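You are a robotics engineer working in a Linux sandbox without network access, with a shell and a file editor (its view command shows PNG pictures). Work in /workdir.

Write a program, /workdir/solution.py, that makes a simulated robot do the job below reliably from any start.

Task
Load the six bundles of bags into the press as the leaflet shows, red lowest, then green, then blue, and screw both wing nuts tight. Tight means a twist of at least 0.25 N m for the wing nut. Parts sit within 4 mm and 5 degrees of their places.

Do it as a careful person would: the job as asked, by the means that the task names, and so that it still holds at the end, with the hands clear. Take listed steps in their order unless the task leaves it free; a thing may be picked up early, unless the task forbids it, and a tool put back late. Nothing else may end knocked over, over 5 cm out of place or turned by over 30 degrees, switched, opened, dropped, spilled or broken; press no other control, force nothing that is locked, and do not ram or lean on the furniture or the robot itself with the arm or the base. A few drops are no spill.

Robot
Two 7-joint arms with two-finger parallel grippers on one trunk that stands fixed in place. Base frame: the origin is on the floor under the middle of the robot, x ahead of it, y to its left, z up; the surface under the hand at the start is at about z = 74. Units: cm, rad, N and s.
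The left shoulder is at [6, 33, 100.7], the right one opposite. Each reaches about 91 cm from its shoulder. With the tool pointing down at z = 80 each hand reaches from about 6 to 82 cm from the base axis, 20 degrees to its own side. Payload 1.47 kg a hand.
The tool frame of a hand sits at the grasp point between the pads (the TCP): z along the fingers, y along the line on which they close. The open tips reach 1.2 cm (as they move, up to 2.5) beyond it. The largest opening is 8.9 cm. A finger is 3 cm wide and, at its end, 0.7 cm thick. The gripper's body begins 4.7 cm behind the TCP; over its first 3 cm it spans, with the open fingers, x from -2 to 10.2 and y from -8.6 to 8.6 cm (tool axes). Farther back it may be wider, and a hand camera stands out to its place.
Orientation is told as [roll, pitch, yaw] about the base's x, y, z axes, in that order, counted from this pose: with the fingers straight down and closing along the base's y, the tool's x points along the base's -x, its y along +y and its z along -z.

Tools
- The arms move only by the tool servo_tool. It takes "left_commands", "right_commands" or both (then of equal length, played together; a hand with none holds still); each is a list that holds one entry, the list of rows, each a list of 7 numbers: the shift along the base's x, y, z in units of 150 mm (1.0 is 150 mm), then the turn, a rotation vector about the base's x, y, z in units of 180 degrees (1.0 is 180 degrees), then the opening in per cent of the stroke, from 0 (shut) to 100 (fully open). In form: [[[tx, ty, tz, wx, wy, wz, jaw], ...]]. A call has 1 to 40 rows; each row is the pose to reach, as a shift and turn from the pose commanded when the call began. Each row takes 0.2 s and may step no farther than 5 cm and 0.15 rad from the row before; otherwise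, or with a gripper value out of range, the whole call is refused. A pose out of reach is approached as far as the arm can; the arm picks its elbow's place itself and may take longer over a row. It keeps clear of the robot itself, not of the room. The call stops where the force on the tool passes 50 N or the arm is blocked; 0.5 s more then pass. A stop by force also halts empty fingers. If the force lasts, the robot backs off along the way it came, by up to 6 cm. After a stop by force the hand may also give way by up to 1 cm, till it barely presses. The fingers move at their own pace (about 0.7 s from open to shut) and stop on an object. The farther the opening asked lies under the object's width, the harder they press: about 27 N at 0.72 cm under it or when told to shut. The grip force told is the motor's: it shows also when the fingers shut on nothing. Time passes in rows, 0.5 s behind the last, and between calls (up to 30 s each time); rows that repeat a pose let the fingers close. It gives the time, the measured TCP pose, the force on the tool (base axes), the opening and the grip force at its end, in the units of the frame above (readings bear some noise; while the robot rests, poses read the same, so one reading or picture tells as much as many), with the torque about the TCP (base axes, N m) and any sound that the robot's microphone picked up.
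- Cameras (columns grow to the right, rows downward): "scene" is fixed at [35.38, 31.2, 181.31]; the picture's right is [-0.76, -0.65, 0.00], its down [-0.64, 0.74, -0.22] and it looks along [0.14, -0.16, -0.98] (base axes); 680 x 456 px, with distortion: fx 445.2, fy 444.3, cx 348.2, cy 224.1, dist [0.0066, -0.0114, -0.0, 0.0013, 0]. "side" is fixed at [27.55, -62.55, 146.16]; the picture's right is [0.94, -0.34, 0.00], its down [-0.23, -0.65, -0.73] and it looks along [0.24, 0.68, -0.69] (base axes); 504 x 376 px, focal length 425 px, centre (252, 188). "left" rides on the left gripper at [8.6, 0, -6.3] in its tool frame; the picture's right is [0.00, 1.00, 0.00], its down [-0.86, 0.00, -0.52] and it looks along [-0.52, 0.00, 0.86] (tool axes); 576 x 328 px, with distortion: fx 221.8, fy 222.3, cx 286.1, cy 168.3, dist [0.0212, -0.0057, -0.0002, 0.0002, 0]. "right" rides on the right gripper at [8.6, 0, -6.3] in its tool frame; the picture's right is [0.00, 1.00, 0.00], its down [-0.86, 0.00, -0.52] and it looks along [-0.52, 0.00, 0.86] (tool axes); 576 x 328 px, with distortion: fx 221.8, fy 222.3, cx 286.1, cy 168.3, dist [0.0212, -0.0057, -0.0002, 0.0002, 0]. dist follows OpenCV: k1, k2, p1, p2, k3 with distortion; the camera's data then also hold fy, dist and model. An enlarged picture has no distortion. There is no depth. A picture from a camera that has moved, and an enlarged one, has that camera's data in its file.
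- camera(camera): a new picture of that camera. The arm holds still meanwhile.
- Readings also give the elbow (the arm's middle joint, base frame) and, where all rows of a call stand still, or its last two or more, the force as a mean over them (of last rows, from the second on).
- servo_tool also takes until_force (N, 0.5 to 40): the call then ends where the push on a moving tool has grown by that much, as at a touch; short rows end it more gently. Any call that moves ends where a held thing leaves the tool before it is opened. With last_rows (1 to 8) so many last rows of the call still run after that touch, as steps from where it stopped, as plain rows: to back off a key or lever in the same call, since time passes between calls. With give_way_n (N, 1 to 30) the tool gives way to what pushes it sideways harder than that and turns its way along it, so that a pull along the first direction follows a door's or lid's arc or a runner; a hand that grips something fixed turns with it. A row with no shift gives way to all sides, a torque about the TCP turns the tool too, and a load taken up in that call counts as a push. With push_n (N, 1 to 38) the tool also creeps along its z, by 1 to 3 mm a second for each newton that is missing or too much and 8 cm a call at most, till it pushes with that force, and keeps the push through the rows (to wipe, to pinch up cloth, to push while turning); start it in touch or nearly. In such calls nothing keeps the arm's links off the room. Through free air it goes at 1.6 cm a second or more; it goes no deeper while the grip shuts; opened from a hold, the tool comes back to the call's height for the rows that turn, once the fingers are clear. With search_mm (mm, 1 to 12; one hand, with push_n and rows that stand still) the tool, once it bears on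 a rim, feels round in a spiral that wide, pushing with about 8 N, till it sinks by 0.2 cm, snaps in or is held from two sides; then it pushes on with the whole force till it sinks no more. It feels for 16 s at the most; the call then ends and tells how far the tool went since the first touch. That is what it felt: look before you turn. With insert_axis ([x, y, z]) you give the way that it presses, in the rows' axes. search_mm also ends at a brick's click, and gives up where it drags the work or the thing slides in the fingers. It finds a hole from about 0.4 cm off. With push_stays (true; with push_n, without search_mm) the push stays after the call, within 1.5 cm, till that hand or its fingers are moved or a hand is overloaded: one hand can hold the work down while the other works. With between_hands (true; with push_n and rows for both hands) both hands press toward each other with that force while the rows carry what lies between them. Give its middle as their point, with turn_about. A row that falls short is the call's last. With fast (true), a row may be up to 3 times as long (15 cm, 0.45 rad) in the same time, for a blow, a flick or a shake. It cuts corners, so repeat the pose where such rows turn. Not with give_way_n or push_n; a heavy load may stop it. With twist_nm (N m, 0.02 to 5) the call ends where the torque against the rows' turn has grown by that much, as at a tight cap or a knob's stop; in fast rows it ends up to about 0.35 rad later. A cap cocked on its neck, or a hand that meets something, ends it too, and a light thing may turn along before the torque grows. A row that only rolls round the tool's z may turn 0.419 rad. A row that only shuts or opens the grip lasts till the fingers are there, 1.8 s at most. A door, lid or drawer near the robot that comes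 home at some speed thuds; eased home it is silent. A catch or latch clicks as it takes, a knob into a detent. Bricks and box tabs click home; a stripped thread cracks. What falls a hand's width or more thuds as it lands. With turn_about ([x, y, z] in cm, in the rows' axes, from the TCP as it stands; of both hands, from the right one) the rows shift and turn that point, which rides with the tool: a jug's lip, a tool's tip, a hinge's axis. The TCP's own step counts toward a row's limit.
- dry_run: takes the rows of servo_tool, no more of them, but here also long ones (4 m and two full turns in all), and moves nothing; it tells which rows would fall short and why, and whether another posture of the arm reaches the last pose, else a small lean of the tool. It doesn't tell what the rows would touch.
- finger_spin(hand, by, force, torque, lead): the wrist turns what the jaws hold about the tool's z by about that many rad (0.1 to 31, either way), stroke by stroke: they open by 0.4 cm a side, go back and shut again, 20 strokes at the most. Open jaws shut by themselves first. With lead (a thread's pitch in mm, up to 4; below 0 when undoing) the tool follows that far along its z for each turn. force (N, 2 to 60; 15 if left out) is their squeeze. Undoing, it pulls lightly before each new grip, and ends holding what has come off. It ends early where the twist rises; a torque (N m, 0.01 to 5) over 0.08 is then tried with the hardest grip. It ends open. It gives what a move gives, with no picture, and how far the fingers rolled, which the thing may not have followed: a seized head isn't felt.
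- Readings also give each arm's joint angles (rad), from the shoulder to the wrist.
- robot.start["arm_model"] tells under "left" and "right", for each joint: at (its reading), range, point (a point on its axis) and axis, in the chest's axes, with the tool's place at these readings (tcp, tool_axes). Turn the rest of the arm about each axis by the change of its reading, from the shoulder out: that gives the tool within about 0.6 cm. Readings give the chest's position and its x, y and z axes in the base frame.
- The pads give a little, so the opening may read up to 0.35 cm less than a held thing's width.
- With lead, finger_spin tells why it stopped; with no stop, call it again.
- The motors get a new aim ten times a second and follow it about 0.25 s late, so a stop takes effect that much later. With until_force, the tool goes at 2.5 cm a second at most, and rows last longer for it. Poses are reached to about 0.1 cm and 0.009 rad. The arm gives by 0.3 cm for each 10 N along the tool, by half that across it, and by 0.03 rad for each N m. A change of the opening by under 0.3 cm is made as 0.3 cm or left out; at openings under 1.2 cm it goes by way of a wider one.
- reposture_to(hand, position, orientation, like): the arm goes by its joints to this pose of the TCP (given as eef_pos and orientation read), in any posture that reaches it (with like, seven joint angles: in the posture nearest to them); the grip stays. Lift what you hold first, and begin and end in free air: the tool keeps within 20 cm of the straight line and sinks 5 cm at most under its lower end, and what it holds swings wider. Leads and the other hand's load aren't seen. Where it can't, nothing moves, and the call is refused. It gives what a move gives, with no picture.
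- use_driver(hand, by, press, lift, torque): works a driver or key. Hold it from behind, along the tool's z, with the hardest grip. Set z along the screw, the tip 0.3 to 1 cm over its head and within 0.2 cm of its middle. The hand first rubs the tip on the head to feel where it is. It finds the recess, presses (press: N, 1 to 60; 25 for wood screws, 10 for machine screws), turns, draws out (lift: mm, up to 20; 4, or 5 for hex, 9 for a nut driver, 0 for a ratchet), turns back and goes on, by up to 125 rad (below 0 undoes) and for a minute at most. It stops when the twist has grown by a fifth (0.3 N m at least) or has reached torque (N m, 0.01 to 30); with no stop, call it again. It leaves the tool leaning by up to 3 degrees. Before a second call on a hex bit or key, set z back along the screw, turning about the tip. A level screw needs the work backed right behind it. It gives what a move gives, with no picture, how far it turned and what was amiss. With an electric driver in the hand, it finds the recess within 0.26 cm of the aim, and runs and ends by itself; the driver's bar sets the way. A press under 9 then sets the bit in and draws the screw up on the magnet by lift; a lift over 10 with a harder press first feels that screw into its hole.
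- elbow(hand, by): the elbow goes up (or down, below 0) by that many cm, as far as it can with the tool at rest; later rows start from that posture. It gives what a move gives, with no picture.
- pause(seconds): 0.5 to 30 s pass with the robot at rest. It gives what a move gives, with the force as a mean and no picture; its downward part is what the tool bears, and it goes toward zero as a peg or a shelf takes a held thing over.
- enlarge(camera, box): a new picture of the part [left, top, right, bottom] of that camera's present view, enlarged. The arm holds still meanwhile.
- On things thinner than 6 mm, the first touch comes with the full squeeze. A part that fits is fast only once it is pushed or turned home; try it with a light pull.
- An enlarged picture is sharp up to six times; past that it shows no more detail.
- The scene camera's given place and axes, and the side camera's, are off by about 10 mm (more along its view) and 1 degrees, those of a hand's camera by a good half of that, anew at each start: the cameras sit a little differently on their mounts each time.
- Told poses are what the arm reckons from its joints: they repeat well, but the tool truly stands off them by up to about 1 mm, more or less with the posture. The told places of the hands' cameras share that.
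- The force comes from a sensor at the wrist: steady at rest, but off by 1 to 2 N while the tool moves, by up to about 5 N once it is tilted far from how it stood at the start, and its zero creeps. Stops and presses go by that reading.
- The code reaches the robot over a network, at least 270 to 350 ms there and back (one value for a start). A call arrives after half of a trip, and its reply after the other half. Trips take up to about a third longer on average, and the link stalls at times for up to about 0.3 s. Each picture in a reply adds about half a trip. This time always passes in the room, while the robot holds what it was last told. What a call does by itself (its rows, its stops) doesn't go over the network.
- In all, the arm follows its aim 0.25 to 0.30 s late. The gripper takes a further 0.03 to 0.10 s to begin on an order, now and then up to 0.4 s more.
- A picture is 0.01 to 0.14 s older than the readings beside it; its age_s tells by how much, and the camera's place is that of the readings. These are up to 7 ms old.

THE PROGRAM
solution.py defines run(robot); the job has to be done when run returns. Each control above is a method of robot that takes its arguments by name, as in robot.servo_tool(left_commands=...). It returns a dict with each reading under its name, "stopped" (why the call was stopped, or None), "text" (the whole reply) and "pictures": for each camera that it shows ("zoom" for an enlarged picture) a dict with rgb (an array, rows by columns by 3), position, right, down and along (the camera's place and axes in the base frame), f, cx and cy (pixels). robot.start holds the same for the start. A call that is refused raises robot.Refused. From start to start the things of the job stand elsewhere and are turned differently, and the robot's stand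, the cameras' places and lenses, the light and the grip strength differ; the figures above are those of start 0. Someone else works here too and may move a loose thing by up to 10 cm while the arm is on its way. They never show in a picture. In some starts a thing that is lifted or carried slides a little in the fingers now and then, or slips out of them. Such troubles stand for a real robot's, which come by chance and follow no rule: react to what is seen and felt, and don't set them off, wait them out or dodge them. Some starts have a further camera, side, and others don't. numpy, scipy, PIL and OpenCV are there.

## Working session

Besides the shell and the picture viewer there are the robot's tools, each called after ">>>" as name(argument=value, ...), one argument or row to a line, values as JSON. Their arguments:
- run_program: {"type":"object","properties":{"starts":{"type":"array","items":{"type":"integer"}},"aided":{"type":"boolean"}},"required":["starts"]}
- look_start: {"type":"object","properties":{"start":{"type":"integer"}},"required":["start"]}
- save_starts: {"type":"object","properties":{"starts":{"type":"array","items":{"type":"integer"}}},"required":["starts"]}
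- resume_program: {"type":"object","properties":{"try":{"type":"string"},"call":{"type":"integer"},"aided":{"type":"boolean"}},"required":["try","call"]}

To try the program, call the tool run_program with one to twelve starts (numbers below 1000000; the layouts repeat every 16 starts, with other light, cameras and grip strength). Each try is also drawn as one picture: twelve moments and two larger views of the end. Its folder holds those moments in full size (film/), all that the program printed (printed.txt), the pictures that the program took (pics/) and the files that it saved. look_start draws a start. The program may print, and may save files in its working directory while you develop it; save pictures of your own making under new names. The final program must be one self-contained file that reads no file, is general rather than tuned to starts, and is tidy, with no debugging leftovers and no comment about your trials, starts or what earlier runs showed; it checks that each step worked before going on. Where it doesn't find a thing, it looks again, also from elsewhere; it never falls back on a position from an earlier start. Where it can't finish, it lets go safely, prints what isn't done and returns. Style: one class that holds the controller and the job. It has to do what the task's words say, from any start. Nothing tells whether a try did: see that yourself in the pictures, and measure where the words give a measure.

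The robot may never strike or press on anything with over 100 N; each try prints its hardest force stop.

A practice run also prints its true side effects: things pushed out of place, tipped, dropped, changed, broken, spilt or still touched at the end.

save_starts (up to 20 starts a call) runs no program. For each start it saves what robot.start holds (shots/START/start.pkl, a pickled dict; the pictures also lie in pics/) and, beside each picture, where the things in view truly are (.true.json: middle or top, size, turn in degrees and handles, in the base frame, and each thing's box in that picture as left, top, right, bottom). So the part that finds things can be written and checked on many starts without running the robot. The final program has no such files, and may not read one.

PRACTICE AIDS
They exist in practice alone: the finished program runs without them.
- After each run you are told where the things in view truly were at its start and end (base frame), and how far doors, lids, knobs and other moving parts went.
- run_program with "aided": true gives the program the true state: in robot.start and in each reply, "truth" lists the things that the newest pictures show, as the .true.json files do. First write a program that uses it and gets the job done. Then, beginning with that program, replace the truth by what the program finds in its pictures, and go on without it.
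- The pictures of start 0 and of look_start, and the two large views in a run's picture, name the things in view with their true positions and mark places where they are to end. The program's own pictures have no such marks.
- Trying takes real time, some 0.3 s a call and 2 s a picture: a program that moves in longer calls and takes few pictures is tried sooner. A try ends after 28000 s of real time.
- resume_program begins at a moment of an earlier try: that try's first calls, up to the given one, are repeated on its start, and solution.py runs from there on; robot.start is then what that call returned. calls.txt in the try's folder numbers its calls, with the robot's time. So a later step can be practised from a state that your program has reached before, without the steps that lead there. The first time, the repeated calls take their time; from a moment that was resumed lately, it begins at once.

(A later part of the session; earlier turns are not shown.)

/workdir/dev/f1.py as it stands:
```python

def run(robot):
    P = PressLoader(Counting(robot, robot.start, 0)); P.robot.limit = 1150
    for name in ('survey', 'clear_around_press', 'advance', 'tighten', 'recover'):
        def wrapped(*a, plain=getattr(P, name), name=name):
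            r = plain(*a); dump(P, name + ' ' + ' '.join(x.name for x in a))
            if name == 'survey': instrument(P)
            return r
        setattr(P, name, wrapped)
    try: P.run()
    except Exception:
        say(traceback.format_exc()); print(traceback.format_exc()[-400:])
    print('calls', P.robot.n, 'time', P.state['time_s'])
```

```bash
cd /workdir; wc -l src/*.py dev/h.py dev/f1.py; cat src/a_geom.py src/b_parts.py
```

```text
  284 src/a_geom.py
  159 src/b_parts.py
   93 src/c_arm.py
  188 src/d_see.py
  441 src/e_base.py
  190 src/f_plan.py
  201 src/g_carry.py
  100 src/h_nuts.py
  100 src/i_job.py
   86 dev/h.py
   13 dev/f1.py
 1855 total
"""Load the bag press as its leaflet shows and screw both wing nuts tight.

Every part has a small solid model. The hand cameras, calibrated on the press bed, find the parts by
colour and measure them by fitting the models' edges, on the table and again in the fingers. Grasps
and arm postures are chosen against a model of the room, and every contact is made under a force limit.
Units: cm, rad, N, N m. Poses are 4 x 4 matrices in the base frame.
"""
from contextlib import suppress
from functools import lru_cache, partial
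from itertools import islice, product

import cv2
import numpy as np
from scipy import ndimage
from scipy.optimize import least_squares
from scipy.spatial.transform import Rotation

UP = np.array([0.0, 0.0, 1.0])
DEG = np.pi / 180


class Record:
    """A few named values."""

    def __init__(self, **values):
        vars(self).update(values)


# ---------------------------------------------------------------- poses

def frame(position=(0, 0, 0), axes=None):
    pose = np.eye(4)
    pose[:3, 3] = position
    if axes is not None:
        pose[:3, :3] = axes
    return pose


def turn(vector):
    return cv2.Rodrigues(np.asarray(vector, float))[0]


def turn_of(axes):
    return Rotation.from_matrix(axes).as_rotvec()


def flat(x, y, z, yaw=0.0):
    return frame((x, y, z), turn(UP * yaw))


def inverse(pose):
    return frame(-pose[:3, :3].T @ pose[:3, 3], pose[:3, :3].T)


def apply(pose, points):
    return np.asarray(points) @ pose[:3, :3].T + pose[:3, 3]


def shifted(pose, shift):
    return frame(pose[:3, 3] + shift, pose[:3, :3])


def turned(pose, vector, pivot):
    axes = turn(vector)
    return frame(pivot + axes @ (pose[:3, 3] - pivot), axes @ pose[:3, :3])


def between(a, b, share):
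    return frame(a[:3, 3] + share * (b[:3, 3] - a[:3, 3]),
                 turn(share * turn_of(b[:3, :3] @ a[:3, :3].T)) @ a[:3, :3])


def apart(a, b, shape):
    """How far the points of a shape move, at the most, between two poses."""
    return np.linalg.norm(apply(a, shape.points) - apply(b, shape.points), axis=1).max()


def bearing(vector):
    return np.arctan2(vector[1], vector[0])


def heading(angle):
    return np.array([np.cos(angle), np.sin(angle), 0.0])


def wrap(angle, period=2 * np.pi):
    return (angle + period / 2) % period - period / 2


def tool_axes(side, lean=0.0):
    """Tool axes with the camera toward the bearing `side` and the fingers leaning that way."""
    z = heading(side) * np.sin(lean) - UP * np.cos(lean)
    x = heading(side) * np.cos(lean) + UP * np.sin(lean)
    return np.c_[x, np.cross(z, x), z]


# ---------------------------------------------------------------- solid models

def prism(outline, low, high, place=None, smooth=False, solid=True):
    """A convex outline (counter-clockwise) drawn out along z; if not solid, just the rims of a hole."""
    a = np.array(outline, float)
    b, count = np.roll(a, -1, 0), len(a)
    side = np.c_[(b - a)[:, 1], (a - b)[:, 0], np.zeros(count)]
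    side /= np.linalg.norm(side, axis=1)[:, None]
    up = np.tile(UP, (count, 1))
    a0, a1, b0, b1 = (np.c_[ring, np.full(count, z)] for ring in (a, b) for z in (low, high))
    piece = Record(start=np.r_[a1, a0, a0], end=np.r_[b1, b0, a1], face1=np.r_[up, -up, side],
                   face2=np.r_[side, side, np.roll(side, 1, 0)] if solid else np.r_[up, -up, side],
                   sharp=np.r_[np.ones(2 * count, bool), np.full(count, not smooth)], solid=solid,
                   normals=np.r_[side, [UP, -UP]], anchors=np.r_[a0, a1[:1], a0[:1]])
    if place is not None:
        for name in ("start", "end", "anchors"):
            setattr(piece, name, apply(place, getattr(piece, name)))
        for name in ("face1", "face2", "normals"):
            setattr(piece, name, getattr(piece, name) @ place[:3, :3].T)
    return piece


def block(x, y, half_x, half_y, low, high, place=None):
    return prism([(x - half_x, y - half_y), (x + half_x, y - half_y), (x + half_x, y + half_y),
                  (x - half_x, y + half_y)], low, high, place)


def cylinder(x, y, radius, low, high, solid=True, sides=32):
    angles = np.arange(sides) * 2 * np.pi / sides
    return prism(np.c_[x + radius * np.cos(angles), y + radius * np.sin(angles)], low, high, None, True, solid)


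def model(pieces, spacing):
    """Points along all edges, and the bounding planes of all solid pieces."""
    def joined(name):
        return np.concatenate([getattr(piece, name) for piece in pieces])

    start, span = joined("start"), joined("end") - joined("start")
    length = np.linalg.norm(span, axis=1)
    counts = np.maximum(1, np.round(length / spacing).astype(int))
    edge = np.repeat(np.arange(len(start)), counts)
    share = np.concatenate([(np.arange(count) + 0.5) / count for count in counts])
    solids = [piece for piece in pieces if piece.solid]
    return Record(points=start[edge] + span[edge] * share[:, None], tangents=(span / length[:, None])[edge],
                  face1=joined("face1")[edge], face2=joined("face2")[edge], sharp=joined("sharp")[edge],
                  hulls=[piece.start for piece in solids], middle=(start.min(0) + start.max(0)) / 2,
                  size=np.ptp(start, axis=0), radius=np.linalg.norm(np.ptp(start, axis=0)) / 2,
                  normals=np.concatenate([piece.normals for piece in solids]),
                  offsets=np.concatenate([(piece.normals * piece.anchors).sum(1) for piece in solids]),
                  firsts=np.cumsum([0] + [len(piece.normals) for piece in solids[:-1]]))


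def distances(shape, points):
    """How far each point is outside the shape, at least; negative inside."""
    return np.maximum.reduceat(points @ shape.normals.T - shape.offsets, shape.firsts, axis=1).min(1)


def near_box(shape, points, margin):
    return (np.abs(points - shape.middle) < shape.size / 2 + margin).all(-1)


def hidden(shape, points, eye):
    """Which of the points the shape hides from the eye."""
    rate = (eye - points) @ shape.normals.T
    rate[np.abs(rate) < 1e-9] = 1e-9
    crossing = (shape.offsets - 0.015 - points @ shape.normals.T) / rate
    enter = np.maximum.reduceat(np.where(rate < 0, crossing, 0), shape.firsts, axis=1)
    leave = np.minimum.reduceat(np.where(rate > 0, crossing, 1), shape.firsts, axis=1)
    return (np.maximum(enter, 0) < np.minimum(leave, 1)).any(1)


# ---------------------------------------------------------------- measuring in pictures

def project(view, points):
    local = apply(inverse(view.pose), points)
    return local[..., :2] / np.maximum(local[..., 2:], 1e-3) * view.focal + view.centre


def in_sight(view, points, blockers):
    """Which points lie within the picture and behind none of the (shape, pose) blockers."""
    pixels = project(view, points)
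    seen = ((pixels > 3) & (pixels < np.array(view.rgb.shape[1::-1]) - 4)).all(1)
    for shape, pose in blockers:
        back = inverse(pose)
        seen[seen] = ~hidden(shape, apply(back, points[seen]), apply(back, view.pose[:3, 3]))
    return seen


def outline_in_view(view, shape, pose, axes, blockers):
    """The visible edge points, and how they move across their edges with the part's pose."""
    sight = apply(inverse(pose), view.pose[:3, 3]) - shape.points
    front1, front2 = (sight * shape.face1).sum(1) > 0, (sight * shape.face2).sum(1) > 0
    chosen = np.flatnonzero(np.where(shape.sharp, front1 | front2, front1 ^ front2))
    chosen = chosen[in_sight(view, apply(pose, shape.points[chosen]), [(shape, pose), *view.blockers, *blockers])]
    world = apply(pose, shape.points[chosen])
    pixels = project(view, world)
    along = project(view, world + 0.02 * shape.tangents[chosen] @ pose[:3, :3].T) - pixels
    along /= np.linalg.norm(along, axis=1)[:, None] + 1e-12
    across = np.c_[-along[:, 1], along[:, 0]]
    local = apply(inverse(view.pose), world)
    gain = across * view.focal / local[:, 2:]
    gain = np.c_[gain, -(gain * local[:, :2]).sum(1) / local[:, 2]]
    pull = gain @ view.pose[:3, :3].T
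    slopes = np.c_[pull @ axes, np.cross(world - apply(pose, shape.middle), pull) @ axes]
    return Record(view=view, pixels=pixels, along=along, across=across, slopes=slopes)


def edge_profiles(outline, stride, reach):
    """Colour contrast across each edge point, at 2 * reach + 1 places that lie `stride` pixels apart."""
    image = cv2.GaussianBlur(outline.view.rgb.astype(np.float32), (0, 0), max(0.8, 0.7 * stride))
    steps = np.arange(-reach - 1, reach + 2)[:, None] * stride
    colours = 0
    for side in (-1.5, 0, 1.5):
        at = (outline.pixels + side * outline.along)[:, None] + outline.across[:, None] * steps
        colours = colours + cv2.remap(image, at.astype(np.float32), None, cv2.INTER_CUBIC,
                                      borderMode=cv2.BORDER_REPLICATE) / 3
    contrast = np.linalg.norm(colours[:, 2:] - colours[:, :-2], axis=2) / min(1.0, stride)
    peaks = contrast == ndimage.maximum_filter1d(contrast, 3, axis=1)
    peaks[:, [0, -1]] = False
    return contrast, np.where(peaks & (contrast > 6), contrast / (contrast + 20), 0)


def search_edges(outlines, spread):
    """The step, within the spread, that lays most of the model's edges on edges of the pictures."""
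    reach, tables, slopes = 40, [], []
    for outline in outlines:
        stride = max(0.7, 2.2 * np.median(np.linalg.norm(outline.slopes * spread, axis=1)) / reach)
        tables.append(edge_profiles(outline, stride, reach)[1])
        slopes.append(outline.slopes * spread / stride)
    random = np.random.default_rng(0)
    some = random.permutation(sum(map(len, tables)))[:700]
    table, slopes = np.concatenate(tables)[some], np.concatenate(slopes)[some].astype(np.float32)
    steps = random.normal(0, 0.8, (3000, len(spread)))
    steps[0] = 0
    scale = np.median(np.linalg.norm(slopes, axis=1)) + 1e-6
    for width in (4, 3, 2, 1.5, 1.2, 1):
        bell = -0.5 * (np.arange(-10, 11) / width) ** 2
        soft = np.exp(ndimage.grey_dilation(np.log(table + 1e-6), structure=bell[None]))
        soft[:, 0] = soft[:, -1] = soft.mean(1)
        places = np.clip(np.rint(steps.astype(np.float32) @ slopes.T).astype(int) + reach, 0, 2 * reach)
        scores = soft[np.arange(len(soft)), places].mean(1) - 0.003 * (steps ** 2).sum(1)
        best = steps[np.argsort(-scores)[:60]]
        steps = np.r_[best, np.repeat(best, 25, 0) + random.normal(0, 0.7 * width / scale, (1500, len(spread)))]
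    return best[0] * spread


def settle_edges(outlines, spread, so_far, width):
    """A robust least-squares step onto the nearest edges, and the share of points that then lie on one."""
    misses, weights, slopes = [], [], []
    for outline in outlines:
        grain = max(1.0, outline.view.focal[0] / 600)
        reach, rows = int(2 * width * grain) + 2, np.arange(len(outline.pixels))
        contrast, peaks = edge_profiles(outline, 0.5, reach)
        liking = peaks * np.exp(-0.5 * (np.arange(-reach, reach + 1) / (0.6 * reach)) ** 2)
        at = np.clip(liking.argmax(1), 1, 2 * reach - 1)
        before, here, after = (contrast[rows, at + k] for k in (-1, 0, 1))
        fraction = np.clip(0.5 * (before - after) / np.minimum(before - 2 * here + after, -1e-6), -0.5, 0.5)
        misses.append(0.5 * (at - reach + fraction) / grain)
        weights.append(peaks[rows, at])
        slopes.append(outline.slopes * spread / grain)
    miss, weight, slope = map(np.concatenate, (misses, weights, slopes))
    step = np.zeros(len(spread))
    for _ in range(6):
        trust = weight / (1 + ((miss - slope @ step) / (0.5 * width)) ** 2) ** 2
        step = np.linalg.solve(slope.T @ (slope * trust[:, None]) + np.eye(len(spread)),
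                               slope.T @ (trust * miss) - so_far / spread)
    return step * spread, np.mean((np.abs(miss - slope @ step) < 1.2) & (weight > 0))


def fit(views, shape, pose, spread, axes=np.eye(3), blockers=(), searches=(1, 0.3)):
    """Fit a part's pose to the edges in the views. Its support is the share of its edges that are found.

    The spread tells how far off the three shifts and three turns, along `axes`, may be.
    """
    spread, so_far, support, points = np.array(spread, float), np.zeros(6), 0.0, 0
    for share, width in [(share, None) for share in searches] + [(None, width) for width in (3, 2, 1.5)]:
        outlines = [outline_in_view(view, shape, pose, axes, blockers) for view in views]
        outlines = [outline for outline in outlines if len(outline.pixels) > 10]
        points = sum(len(outline.pixels) for outline in outlines)
        if not outlines:
            return Record(pose=pose, support=0.0, points=0)
        if share:
            step = search_edges(outlines, spread * share)
        else:
            step, support = settle_edges(outlines, spread, so_far, width)
        so_far += step
        pose = shifted(turned(pose, axes @ step[3:], apply(pose, shape.middle)), axes @ step[:3])
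    return Record(pose=pose, support=support, points=points)


# ---------------------------------------------------------------- the parts and the gripper

ROD = 8.8               # from the middle of the bed to each rod
ROD_TOP = 18.2
NOSE = 0.21             # length of a rod's thin end
POCKET = 3.65           # from the middle of a tray to the middle of each bundle
PEG = 1.8               # how high the pegs on the strip hold the washers
WING = [(0.8, 0.25), (1.58, 0.42), (2.46, 1.42), (2.37, 2.14), (2.14, 2.42), (1.43, 2.33), (0.8, 1.2)]
WING_DOWN = 18 * DEG    # how far a nut on its side can roll
ALONG_Y = frame(axes=turn([np.pi / 2, 0, 0]))                   # outlines in x and z
ALONG_X = frame(axes=[[0, 0, 1], [1, 0, 0], [0, 1, 0]])         # outlines in y and z
OPEN = 8.88
HOVER = 8.0             # from this far above its place a hand looks and then feels its way down
UPRIGHT = np.eye(4)
ON_ITS_SIDE = {"nut": frame((0, 1.2, 0.95)) @ ALONG_Y, "buffer": frame((0, 0.9, 1.3)) @ ALONG_Y}


def tray(floor):
    """The rib and the fences that hold two bundles."""
    pieces = [block(0, 0, 0.975, 5.18, floor, floor + 0.87)]
    for sign in (-1, 1):
        pieces += [block(sign * 6.43, 0, 0.14, 5.19, floor, floor + 0.35),
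                   block(0, sign * 5.05, 6.29, 0.14, floor, floor + 0.35)]
    return pieces


def plate(half_width, height):
    return [block(0, 0, 10.5, half_width, 0, height)] + [cylinder(x, 0, 0.6, 0, height, False) for x in (-ROD, ROD)]


def ring(radius, bore, height):
    return [cylinder(0, 0, radius, 0, height, sides=48), cylinder(0, 0, bore, 0, height, False)]


def rods():
    return [cylinder(x, 0, radius, low, high, sides=16) for x in (-ROD, ROD)
            for radius, low, high in ((0.5, 2, 13.27), (0.5, 13.27, ROD_TOP - NOSE), (0.405, ROD_TOP - NOSE, ROD_TOP))]


def kind(pieces, spacing, colour, count, level):
    """`level` is the height of the face that bears the next part."""
    return Record(shape=model(pieces, spacing), colour=colour, count=count, level=level)


BUNDLE = [block(0, 0, 2.48, 4.75, 0, 2.2), block(0, 0, 1.25, 4.755, 0, 2.205)]
KINDS = {
    "bed": kind([block(0, 0, 10.68, 5.71, 0.1, 2)] + tray(2) + rods(), 0.3, "slate", 1, 2.0),
    "board": kind(plate(5.3, 0.8) + tray(0.8), 0.3, "wood", 2, 0.8),
    "top board": kind(plate(5.3, 1.4) + [block(0, 0, 1.18, 4.48, 1.4, 2.29)], 0.3, "teal", 1, 2.3),
    "beam": kind(plate(1.5, 1.6), 0.25, "yellow", 1, 1.6),
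    "red bundle": kind(BUNDLE, 0.2, "red", 2, 2.2),
    "green bundle": kind(BUNDLE, 0.2, "green", 2, 2.2),
    "blue bundle": kind(BUNDLE, 0.2, "blue", 2, 2.2),
    "strip": kind([block(0, 0, 12.5, 1.95, 0, 0.4)] + [cylinder(x, 0, 0.4, 0.4, 2.6, sides=6) for x in (-10, -4, 4, 10)],
                  0.3, "wood", 1, 0.4),
    "buffer": kind(ring(1.3, 0.56, 1.8), 0.15, "black", 2, 1.8),
    "washer": kind(ring(1.5, 0.55, 0.3), 0.15, "white", 2, 0.3),
    "nut": kind(ring(0.95, 0.535, 1.2) + [prism(WING, -0.19, 0.19, flat(0, 0, 0, yaw) @ ALONG_Y) for yaw in (0, np.pi)],
                0.12, "brass", 2, 1.2),
}


def layers():
    """The press from the bed up: each layer's kind of part and its seats in the bed's frame."""
    level, found = KINDS["bed"].level, []
    for name, spacing in (("red bundle", POCKET), ("board", 0), ("green bundle", POCKET), ("board", 0), ("blue bundle", POCKET),
                          ("top board", 0), ("beam", 0), ("buffer", ROD), ("washer", ROD), ("nut", ROD)):
        found.append(Record(name=name, seats=[flat(x, 0, level) for x in sorted({-spacing, spacing})]))
        level += KINDS[name].level
    return found


LAYERS = layers()
LET_GO = {"buffer": ROD_TOP - 1.5, "washer": ROD_TOP - 1.5, "nut": ROD_TOP - 0.95}      # heights on the rod


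def hold(height, width, depth, sides, offsets=(0,), leans=(-37, -20, 0, 20, 31, 40, 47, 53), squeeze=1.0, rise=HOVER,
         below=0.0):
    """How a part is held: the pads meet it `below` this height on its axis, reach `depth` lower and close in by `squeeze`.

    The camera may stand at any of the `sides` (degrees from the part's x), the hold be offset that way.
    """
    return Record(point=UP * height, width=width, depth=depth, sides=np.array(sides) * DEG, offsets=offsets,
                  leans=np.array(leans) * DEG, squeeze=squeeze, rise=rise, below=below)


HOLDS = {               # by colour, and by how the part rests
    **{(colour, "upright"): hold(1.75, 4.96, 0.7, (90, 270), (-3, -1.5, 0, 1.5, 3)) for colour in ("red", "green", "blue")},
    ("wood", "upright"): hold(1.3, 1.95, 0.42, (90, 270), (-1.5, 0, 1.5)),
    ("teal", "upright"): hold(1.9, 2.36, 0.42, (90, 270), (-1.5, 0, 1.5)),
    ("yellow", "upright"): hold(0.95, 3.0, 0.7, (0, 180), (-3, -1.5, 0, 1.5, 3)),
    ("black", "upright"): hold(1.1, 2.6, 0.75, range(0, 360, 20), squeeze=0.4),
    ("black", "lying"): hold(1.0, 2.6, 0.9, (90, 270), (-0.5, 0, 0.5), squeeze=0.42),
    ("white", "upright"): hold(0.15, 3.0, 0.55, range(0, 360, 20)),
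    ("brass", "upright"): hold(0.7, 1.9, 0.45, (0, 180), leans=(0,), rise=4.0),
    ("brass", "lying"): hold(1.42, 4.92, 0.7, (90, 270), (-0.5, 0, 0.5)),
    ("brass", "rolled"): hold(1.55, 4.8, 0.37, (90, 270), leans=(-31, -20, 0, 20, 31, 40), below=0.52),
}


def lies(pose):
    return pose[2, 2] < 0.5


def roll_of(pose):
    """How far a part on its side has rolled about its axis."""
    return np.arctan2(pose[2, 0], pose[2, 1]) if lies(pose) else 0.0


def hold_for(name, pose):
    rolled = name == "nut" and abs(roll_of(pose)) > WING_DOWN / 2
    return HOLDS[KINDS[name].colour, "rolled" if rolled else "lying" if lies(pose) else "upright"]


def is_round(name, lying=False):
    return name in ("buffer", "washer") and not lying


def tip(gap):
    """How far the fingertips reach beyond the tool's origin at this opening."""
    return np.sqrt(5.47 ** 2 - ((gap - 1.7) / 2) ** 2) - 2.93


@lru_cache
def gripper(gap):
    """The fingers and the body of a gripper at this opening, in the tool's frame."""
    end, inner = tip(gap), gap / 2
    knuckle = np.interp(gap, (0, 2, 5.5, OPEN), (5.1, 6.05, 7.35, 8.55))
    height = np.interp(gap, (0, 2, 5.5, OPEN), (-3.9, -4.1, -5.15, -6.75))
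    links = [(1, -8), (4.5, -9), (knuckle, height - 1.2), (knuckle, height), (inner + 1.4, end - 3.8), (inner, end - 4.2)]
    fingers, linkage = [], []
    for side in (np.eye(4), flat(0, 0, 0, np.pi)):
        fingers += [block(0, inner + 0.35, 1.5, 0.35, end - 4.2, end, side),
                    block(0, inner + 1.05, 0.8, 0.35, end - 4.2, end - 0.8, side)]
        linkage.append(prism(links, -1.4, 1.4, side @ ALONG_X))
    body = [prism([(-3.7, -15), (3.7, -15), (2.2, -4.7), (-2.2, -4.7)], -5, 5, ALONG_Y),
            prism([(3.6, -13.2), (10.9, -8.8), (9.5, -6.4), (7.3, -7.8), (3.6, -11.8)], -1.3, 1.3, ALONG_Y),
            block(-4.4, 0, 1.2, 1.6, -12.1, -8.1)]
    return Record(fingers=model(fingers, 0.4), body=model(body + linkage, 0.8), in_view=model(fingers + linkage, 5))


def fingertips_on(point, axes, opening):
    """The hand pose at which the lowest part of the fingertips is at this point."""
    return frame(point - axes @ (-1.5 * np.sign(axes[2, 0].round(1)), 0, tip(opening)), axes)


def grasps(pose, how, floor):
    """The hand poses that hold a part at this pose, and their costs. A leaning hand holds with the pads' corners."""
    point, hands, costs = apply(pose, how.point) - UP * how.below, [], []
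    depth = min(how.depth, point[2] - floor - 0.06)
    for side, lean, offset in product(how.sides + bearing(pose[:3, 0]), how.leans, how.offsets):
        slope, axes = abs(np.sin(lean)), tool_axes(side, lean)
        from_edge = min(1.5, 0.45 * depth / max(slope, 1e-6))
        contact = (np.sign(lean) * (from_edge - 1.5), 0, tip(how.width) - (depth - from_edge * slope) / np.cos(lean))
        hands.append(frame(point + offset * heading(side) - axes @ contact, axes))
        costs.append(1.5 * lean ** 2 + 0.15 * abs(offset))
    return np.array(hands), np.array(costs)
```

```bash
cd /workdir; cat src/c_arm.py
```

```text
# ---------------------------------------------------------------- arm kinematics, many postures at once

HAND_DOWN = np.diag([-1.0, 1.0, -1.0])
STRAIGHT_ELBOW = 0.4
BALLS = np.array([      # they cover the arm: link, place from the shoulder (ahead, outward, up) and radius
    (2, 0, 0, 19, 5), (2, 5.3, 7, 29.3, 6), (2, 5.3, -1, 29.3, 6), (3, -2.5, 7, 36.5, 5.5), (3, -2.5, 0, 37, 5.5),
    (3, -2.5, 0, 46, 5), (4, -2.5, 5, 54, 4.5), (4, -2.5, 6.5, 62.5, 4.5), (4, -2.5, 0, 63.5, 5.5),
    (5, -10.1, 0, 65, 5.5), (5, -10.1, 0, 71, 4.8)])


def reading(reply, side):
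    return frame(reply[f"{side}_eef_pos"], Rotation.from_euler("xyz", reply[f"{side}_orientation"]).as_matrix() @ HAND_DOWN)


def joint_chain(start, side):
    """The arm's axes, joints, tool and covering balls in the base frame, with all joints at zero."""
    told = start["arm_model"][side]
    chest = frame(start["chest position"], Rotation.from_matrix(np.transpose(start["chest axes"])).as_matrix())
    axes = np.array(told["axis"], float) @ chest[:3, :3].T
    tool = frame(told["tcp"], Rotation.from_matrix(np.transpose(told["tool_axes"])).as_matrix())
    chain = Record(axes=axes / np.linalg.norm(axes, axis=1)[:, None], points=apply(chest, told["point"]),
                   tool=chest @ tool, limits=np.array(told["range"], float).T)
    chain.tool, chain.axes, chain.points, _ = (values[0] for values in forward(chain, -np.array([told["at"]])))
    chain.balls = chain.points[0] + BALLS[:, 1:4] * (1, np.sign(chain.points[0, 1]), 1)
    return chain


def forward(chain, angles):
    """The tool poses, each joint's axis and a point on it, and how each link has moved."""
    cross = np.cross(np.eye(3), chain.axes[:, None])
    angles = angles[..., None, None]
    turns = np.eye(3) + np.sin(angles) * cross + (1 - np.cos(angles)) * (cross @ cross)
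    links = np.tile(np.eye(4), (len(angles), 7, 1, 1))
    links[..., :3, :3], links[..., :3, 3] = turns, chain.points - (turns @ chain.points[..., None])[..., 0]
    for joint in range(1, 7):
        links[:, joint] = links[:, joint - 1] @ links[:, joint]
    axes, points = ((links[..., :3, :3] @ vectors[..., None])[..., 0] for vectors in (chain.axes, chain.points))
    return links[:, 6] @ chain.tool, axes, points + links[..., :3, 3], links


def arm_balls(chain, angles):
    links = forward(chain, angles)[3][:, BALLS[:, 0].astype(int)]
    return (links[..., :3, :3] @ chain.balls[..., None])[..., 0] + links[..., :3, 3]


def pursue(chain, angles, goals, steps, swing=None):
    """Move toward the goals by least joint motion, as the servo does. Gives the angles and who has arrived.

    With `swing`, the upper arm's roll also seeks that angle and the forearm's its middle.
    """
    for step in range(steps + 1):
        poses, axes, points, _ = forward(chain, angles)
        miss = np.c_[(goals - poses)[:, :3, 3] / 100, turn_of(goals[:, :3, :3] @ poses[:, :3, :3].transpose(0, 2, 1))]
        if step == steps:
            return angles, np.abs(miss).max(1) < 0.002
        slopes = np.concatenate([np.cross(axes, poses[:, None, :3, 3] - points) / 100, axes], 2)
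        pull = np.zeros((len(angles), 7, 1))
        if swing is not None and step < steps - 3:
            pull[:, 2, 0], pull[:, 4, 0] = 0.6 * (swing - angles[:, 2]), -0.12 * angles[:, 4]
        rows = slopes.transpose(0, 2, 1)
        change = pull + slopes @ np.linalg.solve(rows @ slopes + 1e-4 * np.eye(6), miss[..., None] - rows @ pull)
        angles = angles + change[..., 0] / np.maximum(1, np.abs(change).max(1) / 0.4)
        angles[:, 3] = np.maximum(angles[:, 3], STRAIGHT_ELBOW + 0.15)


def postures(chain, goals, swing=0.0):
    """An elbow-up posture for each goal, and whether it reaches that."""
    out = goals[:, :3, 3] - 25 * goals[:, :3, 2] - chain.points[0]
    angles = np.tile([0, 0.1, 0, 1.6, 0, 1.1, 0], (len(goals), 1))
    straight_ahead = forward(chain, angles[:1])[0][0, :3, 3] - chain.points[0]
    angles[:, 0] = wrap(bearing(out.T) - bearing(straight_ahead)) * np.sign(chain.axes[0, 2])
    poses = forward(chain, angles)[0]
    rest = Rotation.from_matrix(poses[:, :3, :3].transpose(0, 2, 1) @ goals[:, :3, :3]).as_quat()
    angles[:, 6] = wrap(2 * np.arctan2(rest[:, 2], rest[:, 3])) * roll_sense(chain)
    angles, arrived = pursue(chain, angles, goals, 24, swing)
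    angles[:, 6] = wrap(angles[:, 6])
    return angles, arrived


def roll_sense(chain):
    """Whether the last joint turns the tool about its z (1) or the other way (-1)."""
    return np.sign(chain.axes[6] @ chain.tool[:3, 2])


def strain(chain, angles):
    """A cost for postures near a joint's end, a stretched elbow or a straight wrist; infinite if too near."""
    room = np.minimum(angles - chain.limits[0], chain.limits[1] - angles).min(-1)
    bend = angles[..., 3] - STRAIGHT_ELBOW
    cost = (4 * np.maximum(0, 0.45 - room) + 4 * np.maximum(0, 0.7 - bend)
            + 4 * np.maximum(0, 0.35 - np.abs(angles[..., 5])) + 0.5 * angles[..., 2] ** 2 + 0.2 * angles[..., 4] ** 2)
    return np.where((room > 0.12) & (bend > 0.28), cost, np.inf)
```

```bash
cd /workdir; cat src/d_see.py
```

```text
# ---------------------------------------------------------------- finding things by colour

CELL = 0.25
TABLE_RGB = np.array([125, 78, 58])
COLOURS = {             # ranges of hue (degrees), saturation and value, once the table has its usual colour
    "table": ((7, 24.5), (0.24, 0.76), (35, 195)),
    "wood": ((24.5, 50), (0.25, 0.68), (85, 255)),
    "yellow": ((28, 62), (0.55, 1), (90, 255)),
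    "brass": ((22, 62), (0.6, 1), (50, 255)),
    "glint": ((26, 75), (0.12, 1), (150, 255)),
    "red": ((-20, 9), (0.48, 1), (70, 255)),
    "green": ((95, 152), (0.3, 1), (50, 255)),
    "teal": ((150, 195), (0.22, 1), (60, 255)),
    "blue": ((205, 245), (0.42, 1), (60, 255)),
    "slate": ((175, 265), (0.05, 0.42), (45, 200)),
    "black": ((0, 360), (0, 0.3), (0, 88)),
    "white": ((0, 360), (0, 0.24), (95, 255)),
}


def colour_gain(rgb):
    """The factors for red, green and blue that give the table in this picture its usual colour."""
    pixels = rgb.reshape(-1, 3).astype(float)
    red, green, blue = pixels.T
    table = (red > 1.3 * green) & (red < 2.3 * green) & (green > 0.95 * blue) & (green < 1.7 * blue) & (red > 35)
    return TABLE_RGB / np.median(pixels[table], 0) if table.mean() > 0.02 else np.ones(3)


def camera_pose(picture):
    axes = np.c_[picture["right"], picture["down"], picture["along"]]
    return frame(picture["position"], Rotation.from_matrix(axes).as_matrix())


def make_view(picture, pose, gain, blockers=()):
    """A picture without distortion, with its camera's pose and the (shape, pose) things that block its sight."""
    rgb, focal = picture["rgb"], np.array([picture["f"], picture.get("fy", picture["f"])])
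    centre = np.array([picture["cx"], picture["cy"]]) - 0.5
    if picture.get("dist") is not None:
        lens = np.array([[focal[0], 0, centre[0]], [0, focal[1], centre[1]], [0, 0, 1]])
        maps = cv2.initUndistortRectifyMap(lens, np.array(picture["dist"], float), None, lens, rgb.shape[1::-1], cv2.CV_32FC1)
        rgb = cv2.remap(rgb, *maps, cv2.INTER_CUBIC, borderMode=cv2.BORDER_REPLICATE)
    smooth = cv2.GaussianBlur(rgb, (0, 0), 0.6)
    balanced = np.where(smooth.min(2, keepdims=True) > 235, 255, np.minimum(smooth * gain, 255))
    hue, saturation, value = cv2.split(cv2.cvtColor(balanced.astype(np.float32), cv2.COLOR_RGB2HSV))
    masks = {name: ((hue - hues[0]) % 360 <= hues[1] - hues[0]) & (saturation >= saturations[0])
             & (saturation <= saturations[1]) & (value >= values[0]) & (value <= values[1])
             for name, (hues, saturations, values) in COLOURS.items()}
    masks["brass"] |= masks["glint"] | (smooth.max(2) > 245)
    view = Record(rgb=rgb, focal=focal, centre=centre, pose=pose, masks=masks, blockers=list(blockers))
    masks["open"] = ~covered(view, blockers, 0.3)
    masks["bare"] = ndimage.binary_opening(masks["table"], np.ones((5, 5))) & masks["open"]
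    return view


def covered(view, things, margin):
    """The pixels within `margin` of any of the (shape, pose) things."""
    mask = np.zeros(view.rgb.shape[:2], np.uint8)
    for shape, pose in things:
        for corners in shape.hulls:
            corners = apply(pose, corners)
            depth = apply(inverse(view.pose), corners)[:, 2]
            if (depth > 1).sum() > 2:
                hull = cv2.convexHull(project(view, corners[depth > 1]).round().astype(np.int32))
                cv2.fillConvexPoly(mask, hull, 1)
                cv2.polylines(mask, [hull], True, 1, int(np.clip(2 * margin * view.focal[0] / depth.max(), 1, 60)))
    return mask > 0


def sampled(mask, pixels):
    return cv2.remap(mask.astype(np.float32), pixels.astype(np.float32), None, cv2.INTER_LINEAR)


def level_grid(low, high, z, cell):
    x, y = np.meshgrid(np.arange(low[0], high[0], cell), np.arange(low[1], high[1], cell), indexing="ij")
    return np.dstack([x, y, np.full(x.shape, z)])


def beside(shape, pose, points, margin):
    """Which points lie within the margin of a level shape's box, as seen from above."""
    return near_box(shape, apply(inverse(pose), np.where(UP, apply(pose, shape.middle), points)), margin)


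def from_above(views, names, grid):
    """How much each cell has each colour, mostly by the view that looks straightest down on it."""
    sums, total = dict.fromkeys(names, 0), 1e-9
    for view in views:
        ray, pixels = view.pose[:3, 3] - grid, project(view, grid)
        weight = sampled(view.masks["open"], pixels) * (ray[..., 2] ** 2 / (ray ** 2).sum(2)) ** 5
        total = total + weight
        for name in sums:
            sums[name] = sums[name] + weight * sampled(view.masks[name], pixels)
    return {name: (sums[name] / total).astype(np.float32) for name in names}


@lru_cache(None)
def stencils(name, lying, yaw):
    """Weights over the cells in and around a part: where its colour is, its rim, and a bundle's white flanks."""
    shape, rest = KINDS[name].shape, ON_ITS_SIDE[name] if lying else UPRIGHT
    size = np.ceil(min(shape.radius + 1.5, 14) / CELL) * CELL
    grid = level_grid((-size, -size), (size + CELL / 2,) * 2, 0, CELL)
    local = apply(flat(0, 0, 0, -yaw), grid.reshape(-1, 3))
    heights = (0.95,) if lying else (0.2, 0.6, 1.5)
    depth = np.min([distances(shape, apply(inverse(rest), local + UP * z)) for z in heights], 0)
    inside = (depth < 0).reshape(grid.shape[:2])
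    away = ndimage.distance_transform_edt(~inside) * CELL
    band = (np.abs(local[:, 0]) < 1.25).reshape(inside.shape)
    bore = (np.hypot(local[:, 0], local[:, 1]) < 0.6).reshape(inside.shape)
    regions = [inside & band, (away > 0.3) & (away < 1.3), inside & ~band] if "bundle" in name else \
        [inside & ~(bore & (not lying)), (away > 0.3) & (away < 1.3)]
    return [region.astype(np.float32) / region.sum() for region in regions]


def spot(views, name, floor, low, high, lying=False, things=()):
    """Where, between two corners and beside the known things, such a part may rest: (score, pose), best first."""
    part, rest = KINDS[name], ON_ITS_SIDE[name] if lying else UPRIGHT
    margin = min(part.shape.radius, 12.5) + 1.5
    grid = level_grid(np.subtract(low[:2], margin), np.add(high[:2], margin), floor + part.level, CELL)
    maps = from_above(views, (part.colour, "white", "table"), grid)
    allowed = ((grid[..., :2] >= low[:2]) & (grid[..., :2] <= high[:2])).all(2)
    for shape, pose in things:
        there = beside(shape, pose, grid, 0.2)
        maps["table"][there] = 1
        if name != "washer" or shape is not KINDS["strip"].shape:
            maps[part.colour][there] *= 0.3
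    turns = 1 if is_round(name, lying) else 36
    yaws = np.arange(turns) / turns * (2 * np.pi if name == "nut" and lying else np.pi)
    scores = []
    for yaw in yaws:
        inside, rim, *flanks = stencils(name, lying, yaw)
        score = cv2.filter2D(maps[part.colour], -1, inside) * (1 - cv2.filter2D(maps[part.colour], -1, rim))
        if flanks:
            score *= np.minimum(1, 0.3 + cv2.filter2D(maps["white"], -1, flanks[0]))
        elif part.shape.radius < 4:
            score *= np.minimum(1, 0.3 + cv2.filter2D(maps["table"], -1, rim)) ** 2
        scores.append(score)
    best, which, found = np.max(scores, 0) * allowed, np.argmax(scores, 0), []
    while best.max() > 0.25 and len(found) < 6:
        cell = np.unravel_index(best.argmax(), best.shape)
        place = flat(*grid[cell][:2], floor, yaws[which[cell]])
        found.append((float(best[cell]), place @ rest))
        best[beside(part.shape, place @ rest, grid, 0.4 * part.shape.size[:2].min())] = 0
    return found


# ---------------------------------------------------------------- the room

ROOM_LOW, ROOM_HIGH = np.array([10, -90]), np.array([116, 90])


def table_edges(views, z):
    """The table's far, left, right and near edge, as rows of outward normal and offset."""
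    grid = level_grid(ROOM_LOW, ROOM_HIGH, z, CELL)
    seen = np.max([sampled(view.masks["bare"], project(view, grid)) for view in views], 0) > 0.5
    labels, _ = ndimage.label(ndimage.binary_opening(seen, np.ones((8, 8))))
    sizes = np.bincount(labels[labels > 0])
    table = (labels > 0) & (sizes[labels] > 0.02 * sizes.max())
    border = grid[table & ~ndimage.binary_erosion(table)]

    def edges_at(askew):
        normals = np.array([heading(askew + quarter * np.pi / 2) for quarter in (0, 1, 3, 2)])
        return np.c_[normals, (border @ normals.T).max(0)]

    return max(map(edges_at, np.arange(-20, 20, 0.2) * DEG),
               key=lambda edges: np.exp(2 * (border @ edges[:, :3].T - edges[:, 3])).sum())


def clutter_field(views, things, edges, z):
    """Each 1 cm cube's distance to whatever else stands on the table: free is what a ray to the table passes.

    What reaches back to the far wall is taken to lean on it, as the leaflets do.
    """
    grid = level_grid(ROOM_LOW, ROOM_HIGH, z, 1.0)
    free, seen = np.zeros((*grid.shape[:2], 36), bool), False
    for view in views:
        seen = seen | (sampled(view.masks["open"], project(view, grid)) > 0.5)
        for height in range(min(36, int(view.pose[2, 3] - z - 3))):
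            free[..., height] |= sampled(view.masks["bare"], project(view, grid + UP * height)) > 0.5
    heights = np.where(free.any(2), free.argmax(2), np.where(seen, 36, 18))
    heights[(grid @ edges[:, :3].T > edges[:, 3] - 2).any(2)] = 0
    for shape, pose in things:
        heights[beside(shape, pose, grid, 1.0)] = 0
    heights = ndimage.grey_closing(ndimage.grey_opening(heights, (3, 3)), (4, 4))
    leaning = np.cumprod(((heights > 0) | (grid @ edges[0, :3] > edges[0, 3] - 6))[::-1], 0)[::-1]
    heights = np.where(leaning, np.minimum(heights, 1.5 + 1.8 * np.cumsum(leaning, 0)), heights)
    solid = np.arange(70) < heights[..., None]
    return ndimage.distance_transform_edt(~solid) - 0.5 if solid.any() else np.full(solid.shape, 99.0)
```

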